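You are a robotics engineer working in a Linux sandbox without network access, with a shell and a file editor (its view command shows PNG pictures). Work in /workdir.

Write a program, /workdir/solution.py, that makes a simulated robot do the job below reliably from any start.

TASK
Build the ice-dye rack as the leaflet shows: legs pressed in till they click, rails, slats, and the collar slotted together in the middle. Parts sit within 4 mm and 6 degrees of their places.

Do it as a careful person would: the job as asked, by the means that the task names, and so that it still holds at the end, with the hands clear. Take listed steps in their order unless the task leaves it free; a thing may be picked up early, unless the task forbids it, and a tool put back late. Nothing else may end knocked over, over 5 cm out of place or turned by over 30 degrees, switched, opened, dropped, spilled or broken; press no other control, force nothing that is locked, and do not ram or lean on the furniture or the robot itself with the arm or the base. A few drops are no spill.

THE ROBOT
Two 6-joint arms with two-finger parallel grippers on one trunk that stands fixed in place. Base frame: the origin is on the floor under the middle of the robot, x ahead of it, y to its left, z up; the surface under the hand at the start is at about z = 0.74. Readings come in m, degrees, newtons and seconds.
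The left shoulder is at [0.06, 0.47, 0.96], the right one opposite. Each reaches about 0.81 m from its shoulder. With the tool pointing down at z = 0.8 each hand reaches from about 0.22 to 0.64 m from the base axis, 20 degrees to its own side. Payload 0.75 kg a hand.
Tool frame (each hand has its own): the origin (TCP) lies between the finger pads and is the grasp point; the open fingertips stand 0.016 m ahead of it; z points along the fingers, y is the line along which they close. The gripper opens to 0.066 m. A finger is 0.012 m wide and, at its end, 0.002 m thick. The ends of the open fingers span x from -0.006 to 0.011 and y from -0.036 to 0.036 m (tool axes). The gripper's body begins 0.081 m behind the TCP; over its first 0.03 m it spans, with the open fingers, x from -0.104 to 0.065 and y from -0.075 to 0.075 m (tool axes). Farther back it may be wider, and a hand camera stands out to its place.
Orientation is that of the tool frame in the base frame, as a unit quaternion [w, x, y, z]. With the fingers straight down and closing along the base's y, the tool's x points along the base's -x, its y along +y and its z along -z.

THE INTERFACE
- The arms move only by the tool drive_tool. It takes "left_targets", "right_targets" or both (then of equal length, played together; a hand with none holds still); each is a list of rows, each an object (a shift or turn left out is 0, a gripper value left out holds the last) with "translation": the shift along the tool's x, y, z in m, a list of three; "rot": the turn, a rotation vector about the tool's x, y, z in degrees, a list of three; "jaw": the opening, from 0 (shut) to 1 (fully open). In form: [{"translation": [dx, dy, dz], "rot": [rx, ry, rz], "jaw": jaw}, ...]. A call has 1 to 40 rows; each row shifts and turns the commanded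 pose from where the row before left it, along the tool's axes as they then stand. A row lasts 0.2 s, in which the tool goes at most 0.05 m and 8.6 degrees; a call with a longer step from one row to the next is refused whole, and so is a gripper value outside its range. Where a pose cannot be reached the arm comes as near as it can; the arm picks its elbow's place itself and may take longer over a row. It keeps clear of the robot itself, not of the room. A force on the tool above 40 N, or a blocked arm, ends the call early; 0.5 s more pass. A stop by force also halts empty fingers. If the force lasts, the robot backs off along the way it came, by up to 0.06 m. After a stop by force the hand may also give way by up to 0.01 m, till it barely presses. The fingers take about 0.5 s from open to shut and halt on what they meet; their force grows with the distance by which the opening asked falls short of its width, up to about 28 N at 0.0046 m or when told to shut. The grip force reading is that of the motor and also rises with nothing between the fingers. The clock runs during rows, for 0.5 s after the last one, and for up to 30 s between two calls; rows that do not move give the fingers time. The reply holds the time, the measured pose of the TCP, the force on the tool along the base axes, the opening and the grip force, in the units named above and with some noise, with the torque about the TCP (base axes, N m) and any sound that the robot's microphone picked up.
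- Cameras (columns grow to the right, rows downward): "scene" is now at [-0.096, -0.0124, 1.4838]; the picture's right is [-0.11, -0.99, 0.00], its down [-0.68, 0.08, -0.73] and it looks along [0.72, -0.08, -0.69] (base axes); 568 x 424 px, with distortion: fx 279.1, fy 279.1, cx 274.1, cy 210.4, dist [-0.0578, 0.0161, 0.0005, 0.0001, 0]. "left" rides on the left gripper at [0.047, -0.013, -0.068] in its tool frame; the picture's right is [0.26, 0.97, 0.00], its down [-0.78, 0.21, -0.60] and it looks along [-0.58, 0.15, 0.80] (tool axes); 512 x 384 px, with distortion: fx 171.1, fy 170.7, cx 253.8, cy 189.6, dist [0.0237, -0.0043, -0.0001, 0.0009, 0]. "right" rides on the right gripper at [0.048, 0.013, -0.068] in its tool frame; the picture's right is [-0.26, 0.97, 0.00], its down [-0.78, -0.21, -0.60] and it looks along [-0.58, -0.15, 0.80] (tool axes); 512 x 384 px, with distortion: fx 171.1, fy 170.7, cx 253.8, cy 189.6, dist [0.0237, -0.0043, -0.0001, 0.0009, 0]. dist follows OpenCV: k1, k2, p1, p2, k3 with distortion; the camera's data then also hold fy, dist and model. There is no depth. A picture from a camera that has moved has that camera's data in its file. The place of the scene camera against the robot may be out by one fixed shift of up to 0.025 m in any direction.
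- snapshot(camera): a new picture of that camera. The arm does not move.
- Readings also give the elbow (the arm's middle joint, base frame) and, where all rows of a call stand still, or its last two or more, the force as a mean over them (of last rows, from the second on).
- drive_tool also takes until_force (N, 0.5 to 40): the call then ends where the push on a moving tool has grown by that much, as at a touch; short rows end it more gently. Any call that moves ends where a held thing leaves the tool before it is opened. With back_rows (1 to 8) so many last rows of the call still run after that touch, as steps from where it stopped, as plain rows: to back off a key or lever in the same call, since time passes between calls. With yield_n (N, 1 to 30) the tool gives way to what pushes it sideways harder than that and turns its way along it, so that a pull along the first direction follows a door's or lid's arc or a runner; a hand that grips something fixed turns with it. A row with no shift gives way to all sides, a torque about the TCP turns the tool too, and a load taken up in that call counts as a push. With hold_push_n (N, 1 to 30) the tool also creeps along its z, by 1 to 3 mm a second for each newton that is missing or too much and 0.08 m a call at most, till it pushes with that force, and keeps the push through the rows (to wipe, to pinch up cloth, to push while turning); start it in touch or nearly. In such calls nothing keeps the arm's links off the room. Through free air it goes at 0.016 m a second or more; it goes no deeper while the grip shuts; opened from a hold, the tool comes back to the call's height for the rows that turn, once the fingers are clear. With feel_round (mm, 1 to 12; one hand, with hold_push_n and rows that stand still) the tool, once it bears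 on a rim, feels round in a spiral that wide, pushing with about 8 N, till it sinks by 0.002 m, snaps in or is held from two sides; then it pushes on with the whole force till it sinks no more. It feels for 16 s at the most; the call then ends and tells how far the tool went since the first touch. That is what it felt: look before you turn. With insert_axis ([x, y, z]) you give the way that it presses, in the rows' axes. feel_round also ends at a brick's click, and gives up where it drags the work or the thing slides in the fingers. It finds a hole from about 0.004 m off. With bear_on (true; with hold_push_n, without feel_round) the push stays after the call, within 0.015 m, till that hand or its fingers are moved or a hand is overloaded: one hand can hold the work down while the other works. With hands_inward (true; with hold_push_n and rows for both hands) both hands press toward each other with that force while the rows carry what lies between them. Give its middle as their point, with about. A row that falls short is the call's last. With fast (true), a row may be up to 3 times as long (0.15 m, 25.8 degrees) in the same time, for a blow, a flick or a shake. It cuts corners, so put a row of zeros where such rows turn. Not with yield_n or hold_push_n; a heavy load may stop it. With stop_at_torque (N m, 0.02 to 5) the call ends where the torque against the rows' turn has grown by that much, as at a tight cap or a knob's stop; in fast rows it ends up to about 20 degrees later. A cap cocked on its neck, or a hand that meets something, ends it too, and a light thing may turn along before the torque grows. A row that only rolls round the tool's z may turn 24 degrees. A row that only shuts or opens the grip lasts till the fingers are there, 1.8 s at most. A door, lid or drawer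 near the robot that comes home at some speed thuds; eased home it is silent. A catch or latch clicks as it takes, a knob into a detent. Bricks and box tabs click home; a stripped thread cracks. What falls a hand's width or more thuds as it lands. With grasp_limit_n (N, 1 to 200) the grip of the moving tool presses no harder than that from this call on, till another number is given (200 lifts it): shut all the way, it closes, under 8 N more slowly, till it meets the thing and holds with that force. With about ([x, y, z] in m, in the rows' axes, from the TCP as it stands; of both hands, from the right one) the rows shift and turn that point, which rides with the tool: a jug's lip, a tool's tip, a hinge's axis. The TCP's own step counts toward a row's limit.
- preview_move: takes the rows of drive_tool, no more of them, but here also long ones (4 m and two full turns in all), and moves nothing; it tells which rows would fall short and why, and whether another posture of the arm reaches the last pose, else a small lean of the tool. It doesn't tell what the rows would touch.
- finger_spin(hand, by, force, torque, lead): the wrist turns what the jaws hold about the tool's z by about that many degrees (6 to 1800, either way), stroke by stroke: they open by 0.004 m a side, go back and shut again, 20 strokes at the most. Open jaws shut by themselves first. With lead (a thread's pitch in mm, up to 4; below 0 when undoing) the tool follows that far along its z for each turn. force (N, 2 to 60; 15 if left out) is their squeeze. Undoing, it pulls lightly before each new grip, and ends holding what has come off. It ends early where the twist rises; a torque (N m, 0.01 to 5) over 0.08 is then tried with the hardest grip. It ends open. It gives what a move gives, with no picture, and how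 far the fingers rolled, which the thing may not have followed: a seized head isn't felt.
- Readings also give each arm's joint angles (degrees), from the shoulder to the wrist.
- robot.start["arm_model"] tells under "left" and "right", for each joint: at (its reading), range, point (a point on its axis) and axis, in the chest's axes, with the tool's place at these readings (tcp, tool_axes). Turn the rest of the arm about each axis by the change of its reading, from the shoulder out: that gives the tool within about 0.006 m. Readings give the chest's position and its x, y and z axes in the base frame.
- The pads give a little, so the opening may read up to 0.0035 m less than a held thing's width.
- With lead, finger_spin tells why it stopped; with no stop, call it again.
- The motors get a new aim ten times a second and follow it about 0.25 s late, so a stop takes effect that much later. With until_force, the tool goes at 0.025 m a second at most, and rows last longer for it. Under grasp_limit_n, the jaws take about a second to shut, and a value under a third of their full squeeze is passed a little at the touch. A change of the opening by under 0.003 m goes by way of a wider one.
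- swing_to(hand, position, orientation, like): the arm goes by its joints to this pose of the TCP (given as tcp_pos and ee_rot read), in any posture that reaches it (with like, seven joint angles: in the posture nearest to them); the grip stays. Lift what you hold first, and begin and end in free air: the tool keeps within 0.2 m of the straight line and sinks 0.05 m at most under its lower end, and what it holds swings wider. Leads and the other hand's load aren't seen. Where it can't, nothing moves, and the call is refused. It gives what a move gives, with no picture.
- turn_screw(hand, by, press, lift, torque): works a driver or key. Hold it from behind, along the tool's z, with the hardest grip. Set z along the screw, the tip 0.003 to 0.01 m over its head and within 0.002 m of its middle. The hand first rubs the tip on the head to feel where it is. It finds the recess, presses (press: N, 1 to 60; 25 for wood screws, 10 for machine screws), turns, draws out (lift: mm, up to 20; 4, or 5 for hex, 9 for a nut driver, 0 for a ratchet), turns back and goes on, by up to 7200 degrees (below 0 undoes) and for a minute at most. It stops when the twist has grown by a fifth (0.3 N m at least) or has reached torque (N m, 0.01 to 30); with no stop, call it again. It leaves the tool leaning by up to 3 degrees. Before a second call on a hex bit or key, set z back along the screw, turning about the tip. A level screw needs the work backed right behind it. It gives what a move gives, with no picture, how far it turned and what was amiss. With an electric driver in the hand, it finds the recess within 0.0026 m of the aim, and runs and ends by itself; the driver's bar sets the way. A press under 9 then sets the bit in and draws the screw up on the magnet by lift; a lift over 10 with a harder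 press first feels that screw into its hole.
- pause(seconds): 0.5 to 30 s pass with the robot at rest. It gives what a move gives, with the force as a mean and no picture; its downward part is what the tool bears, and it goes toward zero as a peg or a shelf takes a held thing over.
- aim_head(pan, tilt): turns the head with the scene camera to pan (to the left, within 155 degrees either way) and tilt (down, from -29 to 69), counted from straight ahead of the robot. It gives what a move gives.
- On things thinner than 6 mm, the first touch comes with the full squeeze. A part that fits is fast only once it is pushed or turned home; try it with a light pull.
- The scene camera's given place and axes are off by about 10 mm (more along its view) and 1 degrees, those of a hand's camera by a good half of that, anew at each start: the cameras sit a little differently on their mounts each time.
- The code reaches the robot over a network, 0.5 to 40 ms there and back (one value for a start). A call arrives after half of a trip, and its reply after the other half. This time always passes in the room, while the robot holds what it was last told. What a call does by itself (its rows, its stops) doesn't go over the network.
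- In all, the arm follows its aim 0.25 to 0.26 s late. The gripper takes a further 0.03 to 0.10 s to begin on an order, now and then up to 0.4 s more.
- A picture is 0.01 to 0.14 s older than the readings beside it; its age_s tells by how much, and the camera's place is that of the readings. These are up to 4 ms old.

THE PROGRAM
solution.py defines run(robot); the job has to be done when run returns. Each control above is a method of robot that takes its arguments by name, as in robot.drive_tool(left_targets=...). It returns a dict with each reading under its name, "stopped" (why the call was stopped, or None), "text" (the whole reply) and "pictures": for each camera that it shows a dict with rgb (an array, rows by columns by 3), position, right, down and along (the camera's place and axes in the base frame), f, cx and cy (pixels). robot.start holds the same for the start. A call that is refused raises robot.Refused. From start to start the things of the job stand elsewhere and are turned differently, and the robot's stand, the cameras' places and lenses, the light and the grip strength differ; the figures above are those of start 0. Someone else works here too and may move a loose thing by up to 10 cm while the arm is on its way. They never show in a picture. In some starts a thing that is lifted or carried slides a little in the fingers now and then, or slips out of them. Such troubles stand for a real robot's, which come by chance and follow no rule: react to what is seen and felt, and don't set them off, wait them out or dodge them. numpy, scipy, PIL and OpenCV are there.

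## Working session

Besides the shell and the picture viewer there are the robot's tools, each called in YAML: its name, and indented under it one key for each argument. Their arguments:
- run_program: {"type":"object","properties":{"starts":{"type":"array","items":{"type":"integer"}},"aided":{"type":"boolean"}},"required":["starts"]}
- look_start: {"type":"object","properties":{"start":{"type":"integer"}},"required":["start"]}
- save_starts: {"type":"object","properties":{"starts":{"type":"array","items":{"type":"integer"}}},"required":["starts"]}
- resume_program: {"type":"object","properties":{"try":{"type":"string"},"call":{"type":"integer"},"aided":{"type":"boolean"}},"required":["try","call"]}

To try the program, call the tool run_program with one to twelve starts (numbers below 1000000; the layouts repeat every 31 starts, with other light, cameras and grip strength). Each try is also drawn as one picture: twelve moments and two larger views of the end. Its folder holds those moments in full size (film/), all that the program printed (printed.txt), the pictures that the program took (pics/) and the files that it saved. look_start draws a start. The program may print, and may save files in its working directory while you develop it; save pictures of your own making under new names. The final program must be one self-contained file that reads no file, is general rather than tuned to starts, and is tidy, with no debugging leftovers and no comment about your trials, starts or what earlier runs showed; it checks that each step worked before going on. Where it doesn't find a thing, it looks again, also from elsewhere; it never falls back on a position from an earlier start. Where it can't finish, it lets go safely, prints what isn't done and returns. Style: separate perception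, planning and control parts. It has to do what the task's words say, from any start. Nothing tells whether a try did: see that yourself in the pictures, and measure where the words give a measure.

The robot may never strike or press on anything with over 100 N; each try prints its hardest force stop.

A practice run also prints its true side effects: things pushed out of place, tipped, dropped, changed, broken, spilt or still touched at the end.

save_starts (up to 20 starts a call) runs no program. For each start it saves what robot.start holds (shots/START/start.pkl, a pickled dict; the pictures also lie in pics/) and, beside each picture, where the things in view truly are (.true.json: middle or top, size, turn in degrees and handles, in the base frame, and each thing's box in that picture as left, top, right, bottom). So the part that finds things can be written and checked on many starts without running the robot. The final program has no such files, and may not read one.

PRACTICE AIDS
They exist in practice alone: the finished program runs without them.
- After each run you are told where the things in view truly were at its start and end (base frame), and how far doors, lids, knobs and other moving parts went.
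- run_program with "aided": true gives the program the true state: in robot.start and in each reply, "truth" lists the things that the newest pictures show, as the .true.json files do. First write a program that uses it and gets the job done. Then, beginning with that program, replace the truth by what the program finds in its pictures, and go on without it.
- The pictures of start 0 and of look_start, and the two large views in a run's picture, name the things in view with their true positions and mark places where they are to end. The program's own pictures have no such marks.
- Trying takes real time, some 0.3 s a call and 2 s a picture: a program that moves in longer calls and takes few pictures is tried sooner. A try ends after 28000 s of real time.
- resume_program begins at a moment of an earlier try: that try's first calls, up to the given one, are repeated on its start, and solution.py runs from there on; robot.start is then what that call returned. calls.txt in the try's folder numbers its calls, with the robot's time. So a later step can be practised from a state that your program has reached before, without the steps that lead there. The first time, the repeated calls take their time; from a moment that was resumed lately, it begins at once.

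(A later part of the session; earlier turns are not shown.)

```bash
cd /workdir; cat src/g_plan.py
```

```text
# ======================================================================================
# Planning, part 1: where the parts belong, and the ways to hold them
# ======================================================================================
class Seat:
    """A place T for a part, in the frame of base: the pan, or None for the room.

    The part is free above the height entry and guided below the height guided; step counts as on the leaflet.
    """
    PLAY = {'leg': (0.25, 0.25, 0.3, 0.4, 0.4, 90), 'rail': (0.5, 0.5, 0.3, 1.0, 0.2, 0.3), 'slat': (90, 0.4, 0.3, 1.0, 0.3, 0.3),
            'long wall': (90, 90, 0.4, 1.0, 0.3, 90), 'short wall': (90, 90, 0.5, 1.5, 0.5, 90)}

    def __init__(self, kind, T, base=None, step=0, entry=0.0, guided=0.0):
        self.kind, self.T, self.base, self.step, self.entry, self.guided = kind, T, base, step, entry, guided

    def grip(self):
        """How closely the seat fixes its part, as an information matrix in the frame of base."""
        play = np.array(self.PLAY[self.kind])
        return np.linalg.inv(spread(play[:3], play[3:], self.T[:3, :3]))


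def leaflet_seats(pan):
    steps = [('leg', itertools.product((-105, 105), (-68, 68)), 29.5, 0, 13.4, 9),
             ('rail', [(0, -68), (0, 68)], 60.7, 0, 12.3, 8),
             ('slat', [(36 * k, 0) for k in range(-2, 3)], 69.7, 90, 8, 4),
             ('long wall', [(0, -46), (0, 46)], 95.7, 0, 0, 0),
             ('short wall', [(-66, 0), (66, 0)], 95.7, 90, 40, 15)]
    return [Seat(kind, flat_pose(x * MM, y * MM, z * MM, yaw * DEG), pan, step, entry * MM, guided * MM)
            for step, (kind, places, z, yaw, entry, guided) in enumerate(steps, 2) for x, y in places]


@functools.lru_cache(maxsize=None)
def symmetries(kind):
    """The turns that leave a part looking the same."""
    return np.array([flat_pose(0, 0, 0, a * DEG) for a in range(0, 360, 15 if kind == 'leg' else 180)])


class Grasp:
    """The tool's pose T in a part's frame, the direction it comes from, and the width between the fingers in mm.

    Fingers that close from a start askew to T turn the part square to themselves. Each of the slacks
    is an opening beyond the width, with its price.
    """

    def __init__(self, T, approach, width, cost=0.0, slacks=((22, 0.0), (11, 0.3)), start=None):
        self.T, self.approach, self.width, self.cost, self.slacks = T, approach, width, cost, slacks
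        self.start = T if start is None else start

    def askew(self, angle):
        """The same grasp, begun with the tool rolled about the part's length."""
        pivot = apply(self.T, (0.002, 0, 0.008))
        start = pose(pivot, rot(EX * angle)) @ pose(-pivot) @ self.T
        return Grasp(self.T, self.approach, self.width, self.cost + 0.8 + 2 * abs(angle), self.slacks, start)


def grasp_family(approach, closing, width, depth, sites, cost=0.0, **options):
    """Grasps through each site at several leans, with the fingertips' lowest corner depth mm beyond the site."""
    upright = np.array([cross(closing, approach), closing, approach]).T
    for site, lean in itertools.product(sites, np.arange(-45, 46, 15) * DEG):
        R = upright @ rot(EY * lean)
        advance = (depth - 8 * abs(math.sin(lean))) / math.cos(lean)
        origin = np.array(site) + R @ (-2, 0, advance - 16)
        off_centre = norm(np.array(site) - approach * (site @ approach)) / 70
        yield Grasp(pose(origin * MM, R), approach, width, cost + 0.6 * (lean / (45 * DEG)) ** 2 + 0.7 * off_centre ** 2, **options)


@functools.lru_cache(maxsize=None)
def grasps_for(kind):
    """Every grasp that can set a kind of part down, for each side that it may rest on."""
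    def along(places, z=0.0):
        return [np.array([x, 0, z]) for x in sorted({sign * x for x in places for sign in (1, -1)})]

    families = {
        'leg': [(-EZ, EY, 18, 13, [EZ * 8]), (EX, EY, 18, 6.5, [EZ * z for z in (-24, -12, 0, 12)])],
        'slat': [(-EZ, EY, 12, 4, along((0, 20, 40, 52)))],
        'rail': [(-EZ, EY, 18, 4, along((0, 18, 36, 54, 72), -4)), (EZ, EY, 18, 6, along((18, 54))),
                 (EY, EZ, 22, 6, along((18, 54)))],
        'long wall': [(-EZ, EY, 10, 10, along((0, 20, 40), 8)), (EZ, EY, 10, 10, along((0, 45), -8)),
                      (EY, EZ, 40, 3, along((0, 22, 44)))],
        'short wall': [(-EZ, EY, 10, 8, along((0, 15, 30, 58), 10)), (EZ, EY, 10, 10, along((0, 25), -8)),
                       (EY, EZ, 40, 3, along((0, 24)))],
        'pan': [(-EZ, EY, 2.4, 6, [np.array([x, 98.6, 4]) for x in (-60, -30, 0, 30, 60)]),
                (-EZ, EX, 2.4, 6, [np.array([133.5, y, 4]) for y in (-30, 0, 30)])]}
    return [grasp for family in families[kind] for grasp in grasp_family(*family)]


@functools.lru_cache(maxsize=None)
def picks_for(kind):
    """Adds the grasps for parts that lie across the line of reach and far out: askew, or by a wall's end tooth."""
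    grasps = list(grasps_for(kind))
    if kind not in ('leg', 'pan'):
        grasps += [grasp.askew(angle * DEG) for grasp in grasps_for(kind) for angle in (-30, -15, 15, 30)
                   if grasp.approach[2] and grasp.T[:3, 2] @ grasp.approach > 0.8]
    if kind in ('long wall', 'short wall'):
        width, middle, z = (18.35, 80.8, 10) if kind == 'long wall' else (16.35, 59.8, -10)
        teeth = grasp_family(EY, EX, width, 3.5, [np.array([x, 0, z]) for x in (-middle, middle)], 1.0, slacks=((7, 0.0),))
        grasps += [grasp for grasp in teeth if distance(make_fingers(width + 7), grasp.T, SHAPES[kind], np.eye(4)) > MM]
    return grasps


# ======================================================================================
# Planning, part 2: reach, clearance, and the choice of hands and grasps
# ======================================================================================
HOVER = 45 * MM
HANDOVER_COST, RELAY_COST, DRAG_COST = 2.0, 2.0, 1.5


class Way:
    """One way for a hand to hold a part at a pose: the grasp, the symmetry it is turned by, the room around it."""

    def __init__(self, hand, grasp, symmetry, cost, opening=0.0):
        self.hand, self.grasp, self.symmetry, self.cost, self.opening = hand, grasp, symmetry, cost, opening

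    def tool(self, T):
        return T @ self.symmetry @ self.grasp.T

    def backed_off(self, T, gap):
        """The open hand, gap short of the grasp."""
        return T @ self.symmetry @ self.grasp.start @ pose(-gap * self.grasp.approach @ self.grasp.T[:3, :3])


class Spot:
    """All ways for one hand to hold a part that rests at T. Clearance is worked out only when asked for.

    To pick the part the hand comes straight down; to place it, it also has to reach lift higher.
    """

    def __init__(self, planner, hand, part, T, grasps, lift=None):
        self.planner, self.hand, self.part, self.T, self.grasps = planner, hand, part, T, grasps
        self.turns = symmetries(part.kind)
        frames = T @ self.turns
        held = frames[None] @ np.array([g.T for g in grasps])[:, None]
        self.tools = tools = frames[None] @ np.array([g.start for g in grasps])[:, None] if lift is None else held
        raised = tools + pose(EZ * (lift or 0.01)) - np.eye(4)
        down = np.array([g.approach for g in grasps]) @ frames[:, 2, :3].T < -0.85 if lift is None else tools[..., 2, 2] < -0.58
        self.costs = np.maximum(planner.strain(hand, tools), planner.strain(hand, raised))
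        self.costs[~down | (np.abs(held[..., 2, 1]) > (0.14 if part.kind == 'leg' else 0.5))] = np.inf
        self.bounds, self.known = self.costs.min(1), {}

    def best(self, index):
        """The cheapest clear way with that grasp, or None."""
        if index not in self.known:
            best, grasp = None, self.grasps[index]
            for turn in np.argsort(self.costs[index]):
                cost = self.costs[index, turn]
                if not cost < (best.cost if best else np.inf):
                    break
                for extra, price in grasp.slacks:
                    room = self.planner.room(self.tools[index, turn], min(66, grasp.width + extra), self.part)
                    total = cost + price + 1.5 * ramp(room, 8 * MM, 1.5 * MM)
                    if room > 1.5 * MM and total < (best.cost if best else np.inf):
                        best = Way(self.hand, grasp, self.turns[turn], total, min(66, grasp.width + extra))
                    if room > 8 * MM:
                        break
            self.known[index] = best
        return self.known[index]


class Held:
    """Stands in for a Spot once the part is in the hand: there is just the one grasp."""

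    def __init__(self, hand, grasp):
        self.hand, self.grasps, self.bounds = hand, [grasp], np.zeros(1)

    def best(self, index):
        return Way(self.hand, self.grasps[index], np.eye(4), 0.0)


class Plan:
    """Pick by one way and place by another; with a handover, the part meets the taker at the pose meeting."""

    def __init__(self, cost, part=None, seat=None, pick=None, place=None, taker=None, meeting=None):
        self.cost, self.part, self.seat = cost, part, seat
        self.pick, self.place, self.taker, self.meeting = pick, place, taker, meeting


NO_PLAN = Plan(np.inf)


def cheapest(plans):
    return min(plans, key=lambda plan: plan.cost, default=NO_PLAN)


class Planner:
    SPINE = np.array([[0.002, 0, 0.008, 1], [0, 0, -0.03, 1], [0, 0, -0.105, 1], [0, 0, -0.2, 1]])
    GIRTH = np.array([0.008, 0.026, 0.07, 0.045])

    def __init__(self, belief):
        self.belief = belief
        self.mishaps = collections.Counter()

    def strain(self, hand, tools):
        """How awkward tool poses are for an arm; infinite where it can't take them."""
        arm = self.belief.arms[hand]
        q = arm.rough_reading(tools, self.belief.error(hand))
        outward = np.sin(q[..., 1] + arm.UPPER_LEAN) * np.sin(q[..., 0]) * arm.links[0] * np.sign(arm.shoulder[1])
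        cost = (ramp(q[..., 2], 62 * DEG, 31 * DEG) ** 2 + ramp(q[..., 4], 35 * DEG, 18 * DEG)
                + 0.3 * (q[..., 3] / math.pi) ** 2 + 0.3 * (q[..., 5] / math.pi) ** 4
                + (hand == 'left') * 3 * ramp(outward, -0.02, 0.02))
        inside = ((q > arm.limits[:, 0] + 6 * DEG) & (q < arm.limits[:, 1] - 6 * DEG)).all(-1)
        return np.where(inside & (q[..., 2] > 31 * DEG) & (q[..., 4] > 18 * DEG), cost, np.inf)

    def gap_to_things(self, shape, T, without, beyond):
        """The gap between a shape and everything on the table; the table and the board count a little farther."""
        belief = self.belief
        lowest = float((shape.wire @ T[2, :3]).min() + T[2, 3])
        gap = min(beyond, lowest - TABLE + 6 * MM)
        bodies = [(part.shape, belief.pose(part), 0) for part in belief.things() if part not in without]
        if not belief.board.lost:
            board = belief.pose(belief.board)
            bodies += [(belief.board.shape, board, 6 * MM), (FITTINGS, board, 3 * MM), (LEAFLET, board, -10 * MM)]
        for other, placed, grace in bodies:
            if lowest - (other.corners @ placed[2, :3]).max() - placed[2, 3] < beyond:
                gap = min(gap, distance(shape, T, other, placed, beyond - min(grace, 0)) + grace)
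        return gap

    def room(self, tool, opening, part):
        return self.gap_to_things(make_gripper(round(opening)), tool, [part], 9 * MM)

    def goal(self, seat):
        """Where a part has to go. A short wall goes where the long walls' slots really are."""
        T = self.belief.pose(seat.base) @ seat.T
        walls = [self.belief.pose(wall) for wall in self.belief.of_kind('long wall') if wall.seat]
        if seat.kind == 'short wall' and seat.base and len(walls) == 2:
            slots = [min((apply(inv(T) @ wall, EX * x) for x in (-0.066, 0.066)), key=norm) for wall in walls]
            a, b = sorted(slots, key=lambda slot: slot[0])
            return T @ flat_pose(*(a + b)[:2] / 2, 0, math.atan2(b[1] - a[1], b[0] - a[0]))
        return T

    def off_seat(self, part, seat):
        """The distance and the angle between a part and its seat."""
        own = inv(self.belief.pose(seat.base) @ seat.T) @ self.belief.pose(part)
        if part.kind == 'leg':
            return norm(own[:3, 3]), angle_between(own[:3, 2], EZ)
        sides = [pose(R=rot(EX * k * math.pi / 2)) for k in range(4 if part.kind == 'slat' else 1)]
        return norm(own[:3, 3]), min(norm(rotvec((own @ side @ turn)[:3, :3])) for side in sides for turn in symmetries(part.kind))

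    def over_pan(self, part):
        centre = apply(inv(self.belief.pose(self.belief.pan)), self.belief.pose(part)[:3, 3])
        return (np.abs(centre[:2]) < self.belief.pan.shape.half[:2]).all()

    def spots(self, part, T=None):
        return [Spot(self, hand, part, self.belief.pose(part) if T is None else T, picks_for(part.kind)) for hand in HANDS]

    def choose(self, parts, seat):
        """The cheapest plan that brings one of the parts to the seat, or nearer to it."""
        sources, best = {part: self.spots(part) for part in parts}, NO_PLAN
        for method, worth_trying in ((self.direct, 0), (self.transfer, HANDOVER_COST), (self.relay, RELAY_COST + 2)):
            for part in parts:
                if best.cost > worth_trying:
                    plan = copy.copy(method(part, sources[part], seat))
                    plan.cost += part.sightings < 2
                    best = cheapest([best, plan])
        return best

    def direct(self, part, sources, seat):
        """The cheapest plan in which one hand takes the part from one of the sources to the seat."""
        best = NO_PLAN
        for source in sources:
            target = Spot(self, source.hand, part, self.goal(seat), source.grasps, seat.entry + 0.008)
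            prices = np.array([g.cost + self.mishaps[part, g] for g in source.grasps])
            bounds = source.bounds + target.bounds + prices
            for index in np.argsort(bounds):
                if not bounds[index] < best.cost:
                    break
                place = target.best(index)
                pick = place and source.best(index)
                if pick and pick.cost + place.cost + prices[index] < best.cost:
                    best = Plan(pick.cost + place.cost + prices[index], part, seat, pick, place)
        return best

    def transfer(self, part, sources, seat):
        """As direct, or by way of the other hand."""
        best = self.direct(part, sources, seat)
        for source in sources:
            if best.cost > HANDOVER_COST:
                target = Spot(self, OTHER[source.hand], part, self.goal(seat), grasps_for(part.kind), seat.entry + 0.008)
                best = self._by_handover(part, source, target, seat, best)
        return best

    def relay(self, part, sources, seat):
        """A plan that stands the part where a new grasp takes it on to the seat; its cost is that of both moves."""
        best = NO_PLAN
        middle = np.array([0.38, self.goal(seat)[1, 3] / 2])
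        for price, place in itertools.islice(self.free_places(part, np.eye(3), middle), 14):
            if RELAY_COST + price > best.cost:
                break
            first = self.direct(part, sources, place)
            if RELAY_COST + price + first.cost < best.cost:
                first.cost += RELAY_COST + price + self.direct(part, self.spots(part, place.T), seat).cost
                best = cheapest([best, first])
        return best

    def aside(self, part, sources, near, keep_out=()):
        """A plan that sets the part down on the board close to near, upright if that can be."""
        keep_out = [apply(self.belief.pose(self.belief.pan), self.belief.pan.shape.corners), *keep_out]
        for R in RESTING[part.kind]:
            best = NO_PLAN
            for price, place in itertools.islice(self.free_places(part, R, near, keep_out), 25):
                if price > best.cost:
                    break
                plan = self.direct(part, sources, place)
                if price + plan.cost < best.cost:
                    best = Plan(price + plan.cost, part, place, plan.pick, plan.place)
            if best.pick:
                return best
        return NO_PLAN

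    def free_places(self, part, R, near, keep_out=()):
        """Prices and seats, cheapest first, at which the part, turned by R, rests on the board or in the pan."""
        belief, cell, origin = self.belief, 0.004, np.array([0.1, -0.8])
        board, pan = belief.pose(belief.board), belief.pose(belief.pan)

        def cover(outlines):
            mask = np.zeros((400, 200), np.uint8)
            for points in outlines:
                cv2.fillConvexPoly(mask, cv2.convexHull(np.round((points[:, :2] - origin) / cell).astype(np.int32)), 1)
            return mask

        def depth(mask, points):
            return sample(cv2.distanceTransform(mask, cv2.DIST_L2, 3), (points - origin) / cell) * cell

        outlines = [apply(board, hull) for hull in FITTINGS.hulls + LEAFLET.hulls] + [apply(pan, hull) for hull in belief.pan.shape.hulls[:-1]]
        outlines += [apply(belief.pose(p), p.shape.corners) for p in belief.things() if p not in (part, belief.pan)]
        length, width, height = np.abs(R) @ part.shape.half
        x, y, yaw = (a.ravel() for a in np.meshgrid(np.arange(0.25, 0.72, 0.012), np.arange(-0.56, 0.5, 0.012),
                                                    np.arange(0, 180, 15 if length > width else 180) * DEG))
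        centres = np.c_[x, y]
        spines = centres[:, None] + np.c_[np.cos(yaw), np.sin(yaw)][:, None] * np.linspace(-1, 1, 9)[:, None] * (length - width)
        clear = depth(1 - cover(outlines + list(keep_out)), spines).min(1) - width
        borne = depth(cover([apply(board, belief.board.shape.corners)]), spines[:, 1:-1]).min(1) > width + 0.006
        prices = 1.5 * ramp(clear, 0.035, 0.012) + 2 * np.linalg.norm(centres - near, axis=1)
        prices[~borne | (clear < 0.012)] = np.inf
        while np.isfinite(prices.min()):
            i = prices.argmin()
            in_pan = (np.abs(apply(inv(pan), (x[i], y[i], pan[2, 3]))) < belief.pan.shape.half).all()
            floor = pan[2, 3] + PAN_FLOOR if in_pan else pan[2, 3] - belief.pan.shape.half[2]
            yield prices[i], Seat(part.kind, flat_pose(x[i], y[i], floor + height, yaw[i]) @ pose(R=R))
            prices[(np.linalg.norm(centres - centres[i], axis=1) < 0.04) & (np.abs(wrap(2 * (yaw - yaw[i]))) < 70 * DEG)] = np.inf

    def in_the_way(self, T):
        """The loose parts that the pan would sweep up on its way to T."""
        belief = self.belief
        stations = [blend(belief.pose(belief.pan), T, share) for share in (0.25, 0.5, 0.75, 1)]
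        return [part for part in belief.loose()
                if min(distance(part.shape, belief.pose(part), belief.pan.shape, at) for at in stations) < 8 * MM]

    def pan_place(self, seats):
        """Where on the board the pan should stand so that the arms reach its open seats with ease."""
        belief, pan = self.belief, self.belief.pan
        now, board = belief.pose(pan), belief.pose(belief.board)
        supply = {kind: 'left' if sum(belief.pose(p)[1, 3] for p in belief.loose(kind)) > 0 else 'right' for kind in COUNTS}

        def effort(T, seat):
            part, grasps = belief.of_kind(seat.kind)[0], grasps_for(seat.kind)[:7 if seat.kind == 'leg' else None]
            prices = np.array([grasp.cost for grasp in grasps])
            return min(8, *((Spot(self, hand, part, T @ seat.T, grasps, seat.entry + 0.008).bounds + prices).min()
                            + 1.2 * (hand != supply[seat.kind]) for hand in HANDS))

        best = sum(effort(now, seat) for seat in seats), now
        for shift in itertools.product(np.arange(-0.18, 0.1, 0.02), np.arange(-0.12, 0.13, 0.015), [0]):
            T = shifted(now, shift)
            on_board = (np.abs(apply(inv(board) @ T, pan.shape.corners)[:, :2]) < belief.board.shape.half[:2] + 0.008).all()
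            if on_board and T[0, 3] < 0.52 and all(distance(pan.shape, blend(now, T, share), FITTINGS, board) > least
                                                  for share, least in ((1, 6 * MM), (0.5, 0))):
                cost = DRAG_COST + 8 * norm(shift) + len(self.in_the_way(T)) * 0.7 + sum(effort(T, seat) for seat in seats)
                best = min(best, (cost, T), key=lambda item: item[0])
        return best[1]

    def _by_handover(self, part, source, target, seat, best):
        givers, takers = np.flatnonzero(np.isfinite(source.bounds)), np.flatnonzero(np.isfinite(target.bounds))
        if not len(givers) or not len(takers):
            return best
        turns = symmetries(part.kind)
        a = (np.array([source.grasps[i].T for i in givers]) @ self.SPINE.T)[:, :3]
        b = (turns[None] @ np.array([target.grasps[i].T for i in takers])[:, None] @ self.SPINE.T)[..., :3, :]
        apart = np.linalg.norm(a[:, None, None, :, :, None] - b[None, :, :, :, None, :], axis=3)
        apart = (apart - self.GIRTH[:, None] - self.GIRTH).min((-1, -2))
        prices = [np.array([spot.bounds[i] + spot.grasps[i].cost + self.mishaps[part, spot.grasps[i]] for i in rows])
                  for spot, rows in ((source, givers), (target, takers))]
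        bounds = HANDOVER_COST + prices[0][:, None, None] + prices[1][None, :, None] + 1.5 * ramp(apart, 0.04, 0.0)
        bounds[apart < -0.006] = np.inf
        checks = 0
        for flat in np.argsort(bounds, axis=None):
            i, j, k = np.unravel_index(flat, bounds.shape)
            if not bounds[i, j, k] < best.cost or checks > 250:
                break
            pick = source.best(givers[i])
            place = pick and target.best(takers[j])
            if not place:
                continue
            cost = bounds[i, j, k] + pick.cost - source.bounds[givers[i]] + place.cost - target.bounds[takers[j]]
            taker = Way(target.hand, place.grasp, turns[k], 0.0, place.grasp.width + 20)
            if cost < best.cost:
                checks += 1
                price, meeting = self._meeting(part, pick, taker)
                if cost + price < best.cost:
                    best = Plan(cost + price, part, seat, pick, place, taker, meeting)
        return best

    def _meeting(self, part, giver, taker):
        """The price and the pose of the best place in the air at which both hands can hold the part."""
        held, coming = giver.grasp.T, taker.tool(np.eye(4))
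        side = unit(held[:3, 2] - coming[:3, 2]) * (-1 if giver.hand == 'left' else 1)
        common = held[:3, 2] + coming[:3, 2]
        common = unit(common if norm(common) > 0.05 else cross(side, held[:3, 1] + 0.01))
        if norm(cross(side, common)) < 0.9:
            return np.inf, None
        frame = np.array([cross(side, -common), side, -common])
        poses = np.array([pose((x, 0, 0.97), rot(EY * -pitch * DEG) @ frame) for x in (0.34, 0.4) for pitch in (0, 25, 50, 75)])
        backed = taker.backed_off(np.eye(4), HOVER)
        costs = self.strain(giver.hand, poses @ held) + np.maximum(*(self.strain(taker.hand, poses @ T) for T in (coming, backed)))
        if not np.isfinite(costs.min()):
            return np.inf, None
        shapes = make_gripper(round(giver.grasp.width + 20)), make_gripper(round(taker.opening))
        leaving = shifted(held, -HOVER / 2 * giver.grasp.approach)
        gap = min(distance(shapes[0], A, shapes[1], B, 0.03)
                  for A, B in ((held, coming), (held, blend(coming, backed, 0.5)), (leaving, coming)))
        return (np.inf if gap < 7 * MM else costs.min() + 1.5 * ramp(gap, 0.025, 0.007)), poses[costs.argmin()]

    def viewpoints(self, point, reach):
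        """Hands and tool poses whose camera looks at a point from reach away: the easiest, then unlike ones."""
        options = []
        for hand, turn, pitch in itertools.product(HANDS, (0, -60, 60), (-15, 0, 15, 30)):
            arm = self.belief.arms[hand]
            heading = math.atan2(*(point - arm.shoulder)[1::-1]) + turn * DEG
            R = rot(EZ * heading) @ rot(EY * -pitch * DEG) @ TOOL_DOWN
            camera = pose(R=R) @ arm.mount
            T = pose(point - camera[:3, 2] * reach - camera[:3, 3], R)
            options.append([float(self.strain(hand, T)) + (pitch + 15) / 40 + abs(turn) / 300, hand, T, heading])
        while True:
            best = min(options, key=lambda option: option[0])
            if not np.isfinite(best[0]):
                return
            if self.gap_to_things(make_gripper(66), best[2], [], 0.03) > 0.025:
                yield best[1], best[2]
                for option in options:
                    option[0] += 1.5 * ramp(abs(wrap(option[3] - best[3])), 70 * DEG, 0)
            best[0] = np.inf

    def route(self, hand, q_goal):
        """Joint readings that lead a hand and its load to q_goal, raised on the way as far as needed."""
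        belief = self.belief
        arm, q_now, error = belief.arms[hand], belief.q[hand], belief.error(hand)
        bodies = [(make_gripper(2 * round(belief.gap[hand] / MM / 2)), np.eye(4))]
        bodies += [(part.shape, part.local) for part in belief.parts if part.parent == hand and not part.lost]
        other = make_gripper(66), belief.pose(OTHER[hand])
        count = int(np.clip(np.abs(q_goal - q_now).max() / (6 * DEG), 3, 16))
        best = np.inf, None
        for lift in np.array([0, 3, 6, 10, 14, 19, 25]) * DEG:
            corners = [arm.raised(q_now, lift), arm.raised(q_goal, lift)]
            cost = lift / DEG * 0.01
            for q in np.linspace(*corners, count + 1)[1:-1]:
                tool = arm.true_pose(q, error)[0]
                gap = min(min(self.gap_to_things(shape, tool @ T, [], 0.03), distance(shape, tool @ T, *other, 0.03))
                          for shape, T in bodies)
                cost += ramp(gap, 0.028, -0.01) ** 2 * 5
                if cost > best[0]:
                    break
            best = min(best, (cost, corners * int(lift > 0) + [q_goal]), key=lambda item: item[0])
            if best[0] < lift / DEG * 0.01 + 0.03:
                break
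        return best[1]
```

```bash
cd /workdir; cat src/h_control.py src/i_skills.py
```

```text
# ======================================================================================
# Control, part 1: soft joints, with friction fed forward and the rest corrected from the readings
# ======================================================================================
FULL_OPENING = 66.0


class Stopped(Exception):
    """The robot ended a move early."""


class Motion:
    """Drives the hands to true poses. Openings are in mm."""
    LAG_MIDDLE = np.array([0, -0.6, 0.1, 0, -0.1, 0]) * DEG
    LAG_SWING = np.array([0.1, 1.4, 0.35, 0.25, 0.25, 0.25]) * DEG
    STIFFNESS = np.array([43, 265, 227, 10.4, 37, 10.4])

    def __init__(self, robot, belief):
        self.robot, self.belief, self.sounds = robot, belief, []
        self.aim = {hand: read_pose(robot.start, hand) for hand in HANDS}
        self.goal = dict(belief.q)
        self.side = {hand: np.zeros(6) for hand in HANDS}
        self.trim = {hand: np.zeros(6) for hand in HANDS}

    def _rows_to(self, hand, extra=0.0):
        """Rows that take the command to where it brings the joints to their goal, and extra beyond."""
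        lag = self.LAG_MIDDLE + self.LAG_SWING * self.side[hand] + self.trim[hand]
        start, end, rows = self.aim[hand], self.belief.arms[hand].forward(self.goal[hand] + lag + extra), []
        span = difference(end, start)
        count = max(1, math.ceil(max(norm(span[:3]) / 0.048, norm(span[3:]) / (8.4 * DEG))))
        for i in range(count):
            reached = blend(start, end, (i + 1) / count)
            step, self.aim[hand] = inv(self.aim[hand]) @ reached, reached
            rows.append({'translation': step[:3, 3].tolist(), 'rot': (rotvec(step[:3, :3]) / DEG).tolist()})
        return rows

    def _rows_along(self, hand, path, pace):
        """Rows through a list of joint readings, at about pace metres a row."""
        arm, rows = self.belief.arms[hand], []
        for q in path:
            poses = [arm.forward(between) for between in np.linspace(self.goal[hand], q, 4)]
            spans = [difference(b, a) for a, b in zip(poses, poses[1:])]
            count = max(1, math.ceil(3 * max(max(norm(s[:3]) / pace, norm(s[3:]) / (7.5 * DEG)) for s in spans)))
            for between in np.linspace(self.goal[hand], q, count + 1)[1:]:
                self.side[hand] = (self.side[hand] + (between - self.goal[hand]) / (0.5 * DEG)).clip(-1, 1)
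                self.goal[hand] = between
                rows += self._rows_to(hand)
        return rows

    def send(self, rows):
        """Plays each hand's rows. After a stop, the command stands where the hand is."""
        count = max(map(len, rows.values()))
        for first in range(0, count, 40):
            targets = {hand + '_targets': (own + [{}] * count)[first:min(count, first + 40)] for hand, own in rows.items()}
            self.reply = reply = self.robot.drive_tool(**targets)
            self.belief.read(reply)
            self.sounds += re.findall(r'\w+', str(reply.get('heard', '')))
            if reply['stopped']:
                for hand in rows:
                    self.aim[hand] = read_pose(reply, hand)
                    self._stand(hand)
                raise Stopped(reply['stopped'])

    def _stand(self, hand):
        self.goal[hand], self.side[hand], self.trim[hand] = self.belief.q[hand], np.zeros(6), np.zeros(6)

    def follow(self, paths, opening=None, rest=1, pace=0.04):
        """Takes one hand or both through lists of joint readings."""
        rows = {hand: self._rows_along(hand, path, pace) + [{}] * rest for hand, path in paths.items()}
        if opening is not None:
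            for own in rows.values():
                own[len(own) // 2] = dict(own[len(own) // 2], jaw=min(1.0, opening / FULL_OPENING))
        self.send(rows)

    def joints(self, hand, T):
        return self.belief.arms[hand].reading_for(T, self.belief.error(hand))

    def line(self, hand, T, opening=None, rest=0, pace=0.015):
        """A straight move."""
        start = self.belief.arms[hand].true_pose(self.goal[hand], self.belief.error(hand))[0]
        count = max(1, math.ceil(norm(T[:3, 3] - start[:3, 3]) / pace))
        self.follow({hand: [self.joints(hand, blend(start, T, (i + 1) / count)) for i in range(count)]}, opening, rest)

    def steer(self, hand, T, gain=0.5, rest=0):
        """A short move that also makes up for what the joints missed of the last one."""
        self.trim[hand] = (self.trim[hand] + gain * (self.goal[hand] - self.belief.q[hand])).clip(-1.2 * DEG, 1.2 * DEG)
        self.line(hand, T, rest=rest)

    def forget_trim(self, hand):
        self.trim[hand] = np.zeros(6)

    def bear(self, hand, force, point):
        """Pushes straight down through a point with about force newtons, until the hand's next move."""
        _, axes, points = self.belief.arms[hand].chain(self.goal[hand] + self.belief.error(hand)[Arm.OFFSETS])
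        self.send({hand: self._rows_to(hand, -force * cross(axes, point - points)[:, 2] / self.STIFFNESS) + [{}]})

    def relax(self, hand):
        """Takes the command back to where the hand is, so that it pushes nothing."""
        self._stand(hand)
        self.send({hand: self._rows_to(hand)})

    def grip(self, hand, opening):
        """Sets the fingers and returns the opening that they reach."""
        self.send({hand: [{'jaw': min(1.0, opening / FULL_OPENING)}]})
        return self.belief.gap[hand] / MM

    def rest(self, hand, rows=1):
        self.send({hand: [{}] * rows})


# ======================================================================================
# Control, part 2: taking, handing over, lowering and letting go
# ======================================================================================
def tool_pose(hand, x, y, z, inward=0, pitch=0):
    """A pose on the hand's own side, with the fingers turned inward and pitched forward from straight down."""
    side = 1 if hand == 'left' else -1
    return pose((x, side * y, z), rot(EZ * -side * inward * DEG) @ rot(EY * -pitch * DEG) @ TOOL_DOWN)


def miss(shape, T, goal):
    """How far the corners of a shape at T lie beside and above their places at goal."""
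    offsets = apply(T, shape.corners) - apply(goal, shape.corners)
    return float(np.linalg.norm(offsets[:, :2], axis=1).max()), float(offsets[:, 2].mean())


def differs(A, B, shift, turn):
    """Whether two poses differ by more than so many mm or degrees."""
    change = difference(A, B)
    return norm(change[:3]) > shift * MM or norm(change[3:]) > turn * DEG


class Skills:
    PARKED = (0.40, 0.398, 1.0, 12)
    PUSHES = {'leg': (4, 7, 10, 13, 16, 19), 'rail': (3,), 'slat': (2,), 'long wall': (), 'short wall': (2, 4)}

    def __init__(self, belief, eyes, planner, motion):
        self.belief, self.eyes, self.planner, self.motion = belief, eyes, planner, motion
        self.grasp = None

    # ---- moving --------------------------------------------------------------------
    def travel(self, hand, T, opening=None, rest=1):
        self.motion.forget_trim(hand)
        self.motion.follow({hand: self.planner.route(hand, self.motion.joints(hand, T))}, opening, rest)

    def park(self, *hands):
        for hand in sorted(hands, key=lambda hand: -self.belief.pose(hand)[2, 3]):
            T = tool_pose(hand, *self.PARKED)
            if differs(self.belief.pose(hand), T, 40, 25):
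                self.travel(hand, T, rest=0)

    def visit(self, hand, T):
        """Takes an open hand to a place to look from."""
        self.park(OTHER[hand])
        self.travel(hand, T, FULL_OPENING, rest=2)

    def lift(self, hand, height, pace=0.015):
        self.motion.forget_trim(hand)
        self.motion.line(hand, shifted(self.belief.pose(hand), EZ * height), pace=pace)

    def settle(self, hand, tool, shape, offset, tolerance, tries):
        """Steers until a shape that rides at offset from the tool is where it would be with the tool at tool."""
        for _ in range(tries):
            beside, above = miss(shape, self.belief.pose(hand) @ offset, tool @ offset)
            if beside < tolerance and abs(above) < 2 * MM:
                return
            self.motion.steer(hand, tool)

    def recover(self):
        """After a stop: sees what is still held, frees the other fingers, and lifts low hands clear."""
        belief = self.belief
        self.motion.rest(HANDS[0], 3)
        part = belief.held()
        holder = part.parent if part and self.still_held(part) else None
        for hand in sorted(HANDS, key=lambda hand: hand == holder):
            if hand != holder:
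                self.motion.grip(hand, belief.gap[hand] / MM + 12)
            if belief.pose(hand)[2, 3] < 0.93:
                self.lift(hand, 0.06)

    # ---- taking --------------------------------------------------------------------
    def take(self, part, way):
        """Closes a hand on the part, looking twice on the way. Fails if the part isn't as the plan had it."""
        belief, motion, hand = self.belief, self.motion, way.hand
        planned = belief.pose(part)

        def tool(gap):
            return way.backed_off(belief.pose(part), gap)

        def as_planned():
            self.eyes.look(hand, part)
            return not part.lost and not differs(belief.pose(part), planned, 12, 10)

        wide = next((o for o in (FULL_OPENING, 48) if o > way.opening and self.planner.room(tool(0.06), o, part) > 8 * MM), way.opening)
        self.travel(hand, tool(0.07), wide)
        if not as_planned():
            return False
        motion.line(hand, tool(0.02), way.opening, rest=1)
        if as_planned():
            motion.steer(hand, tool(0.011))
            self.settle(hand, tool(0.011), make_fingers(10), np.eye(4), (way.opening - way.grasp.width) * MM / 4, 3)
            motion.steer(hand, tool(0.002))
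            self.settle(hand, tool(0), make_fingers(10), np.eye(4), 3 * MM, 2)
            if not differs(belief.pose(hand), tool(0), 4.5, 8) and abs(motion.grip(hand, 0) - way.grasp.width + 1.5) < 3.5:
                return True
            motion.grip(hand, way.opening)
            belief.loosen(part, belief.wander(part))
            self.planner.mishaps[part, way.grasp] += 0.7
        motion.forget_trim(hand)
        motion.line(hand, way.backed_off(planned, 0.07))
        return False

    def hold(self, part, way):
        """The closed fingers centre and square the part; along them it stays as it was."""
        belief, grasp = self.belief, way.grasp
        change = difference(inv(belief.pose(way.hand)) @ way.backed_off(belief.pose(part), 0), np.eye(4))
        local = nudged(np.eye(4), change * (1, 0, 1, 0, 1, 0)) @ inv(way.symmetry @ grasp.T)
        arm, unsure = lever(local[:3, 3]), 1 if grasp.start is grasp.T else 2.5
        doubt = spread(np.array([1.0, 0.3, unsure]), np.array([0.8, 1.5 * unsure, 0.8]))
        belief.put(part, local, arm @ doubt @ arm.T, way.hand)
        part.seat = None
        self.grasp = Grasp(inv(local), way.symmetry[:3, :3] @ grasp.approach, grasp.width, slacks=grasp.slacks)

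    def holding(self, part):
        """The held part as a source for the planner."""
        self.grasp.T = self.grasp.start = inv(part.local)
        return [Held(part.parent, self.grasp)]

    def still_held(self, part):
        """Whether the fingers still stand on the part; if not, it counts as lost below the hand."""
        belief = self.belief
        if part.parent in HANDS and belief.gap[part.parent] / MM < self.grasp.width - 5:
            x, y, _ = belief.pose(part)[:3, 3]
            belief.put(part, flat_pose(x, y, BOARD_TOP, 0), spread(20, 5))
            part.lost = True
        return part.parent in HANDS

    def pick_up(self, part, way):
        self.park(OTHER[way.hand])
        if not self.take(part, way):
            return False
        self.hold(part, way)
        self.lift(way.hand, 0.06, pace=0.012)
        return self.still_held(part)

    def hand_over(self, part, plan):
        belief, motion, giver, grasp = self.belief, self.motion, part.parent, self.grasp
        self.travel(giver, plan.meeting @ inv(part.local))
        motion.steer(giver, plan.meeting @ inv(part.local), rest=2)
        belief.loosen(part, 0.1 * belief.wander(part))
        self.eyes.look(giver, part)
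        if self.still_held(part) and self.take(part, plan.taker):
            away = -belief.pose(part)[:3, :3] @ grasp.approach
            self.hold(part, plan.taker)
            motion.grip(giver, grasp.width + grasp.slacks[0][0])
            motion.forget_trim(giver)
            motion.line(giver, shifted(belief.pose(giver), away * 0.06))
            self.park(giver)
        else:
            self.planner.mishaps[part, plan.taker.grasp] += 0.3
            self.park(plan.taker.hand)

    def drag_pan(self, plan):
        """Pinches the pan's rim and slides the pan over the board."""
        belief, motion, pan, hand = self.belief, self.motion, self.belief.pan, plan.pick.hand
        self.park(OTHER[hand])
        if not self.take(pan, plan.pick):
            return
        start, way = belief.pose(hand), (plan.seat.T - belief.pose(pan))[:3, 3] * (1, 1, 0)
        with contextlib.suppress(Stopped):
            motion.line(hand, shifted(start, way + EZ * MM), pace=0.006, rest=1)
        motion.relax(hand)
        belief.shift(pan, shifted(belief.pose(pan), (belief.pose(hand) - start)[:3, 3] * (1, 1, 0)))
        belief.loosen(pan, belief.wander(pan))
        motion.grip(hand, plan.pick.opening)
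        self.lift(hand, 0.09)

    # ---- placing -------------------------------------------------------------------
    def lower(self, part, way, seat, offset):
        """Lines the part up over its seat and lets it down. If it doesn't get home, it is lifted clear again."""
        belief, motion, hand = self.belief, self.motion, way.hand

        def tool(height):
            return nudged(self.planner.goal(seat) @ way.symmetry, offset + np.r_[EZ * height, 0, 0, 0]) @ inv(part.local)

        def height():
            return miss(part.shape, belief.pose(part), self.planner.goal(seat) @ way.symmetry)[1]

        hover = tool(seat.entry + 0.04)
        self.travel(hand, hover)
        belief.loosen(part, 0.1 * belief.wander(part))
        self.eyes.look(hand, belief.pan, part)
        if not self.still_held(part) or belief.pan.lost or differs(tool(seat.entry + 0.04), hover, 25, 8):
            return False
        motion.line(hand, tool(seat.entry + 0.012))
        motion.steer(hand, tool(seat.entry + 0.008), rest=1)
        if seat.base:
            self.eyes.look(hand, belief.pan)
            motion.steer(hand, tool(seat.entry + 0.004))
            self.settle(hand, tool(seat.entry + 0.003), part.shape, part.local, 1.0 * MM, 6)
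        motion.sounds.clear()
        with contextlib.suppress(Stopped):
            self.descend(part, seat, tool, height)
        if not self.still_held(part):
            return False
        if not seat.base or ('snap' in motion.sounds if part.kind == 'leg' else height() < 2.5 * MM):
            return True
        motion.relax(hand)
        self.lift(hand, seat.entry + 0.012 - height(), pace=0.008)
        return False

    def descend(self, part, seat, tool, height):
        """Lets the part down in small steps till it is guided, then home, with a push where that is needed."""
        motion, hand = self.motion, part.parent
        for level in np.arange(seat.entry, seat.guided - 0.001, -0.003):
            motion.steer(hand, tool(level), gain=0.4)
            if height() > level + 3.5 * MM:
                break
        else:
            motion.line(hand, tool(-0.002), pace=0.005, rest=1)
        for force in self.PUSHES[part.kind] if seat.base else ():
            home = 'snap' in motion.sounds if part.kind == 'leg' else height() < 1.2 * MM
            if home or (force > 4 and height() > seat.guided):
                break
            motion.bear(hand, force, self.belief.pose(part)[:3, 3])

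    def release(self, part, way, seat):
        """Lets go, draws the hand up, and looks at what it has left."""
        belief, motion, hand = self.belief, self.motion, way.hand
        motion.relax(hand)
        belief.attach(part, seat.base)
        belief.loosen(part, 0.1 * belief.wander(part))
        belief.loosen(belief.pan, 0.02 * belief.wander(belief.pan))
        motion.grip(hand, way.opening)
        self.lift(hand, 0.06)
        motion.follow({hand: []}, FULL_OPENING, rest=2)
        return self.eyes.look(hand, belief.pan, part)
```

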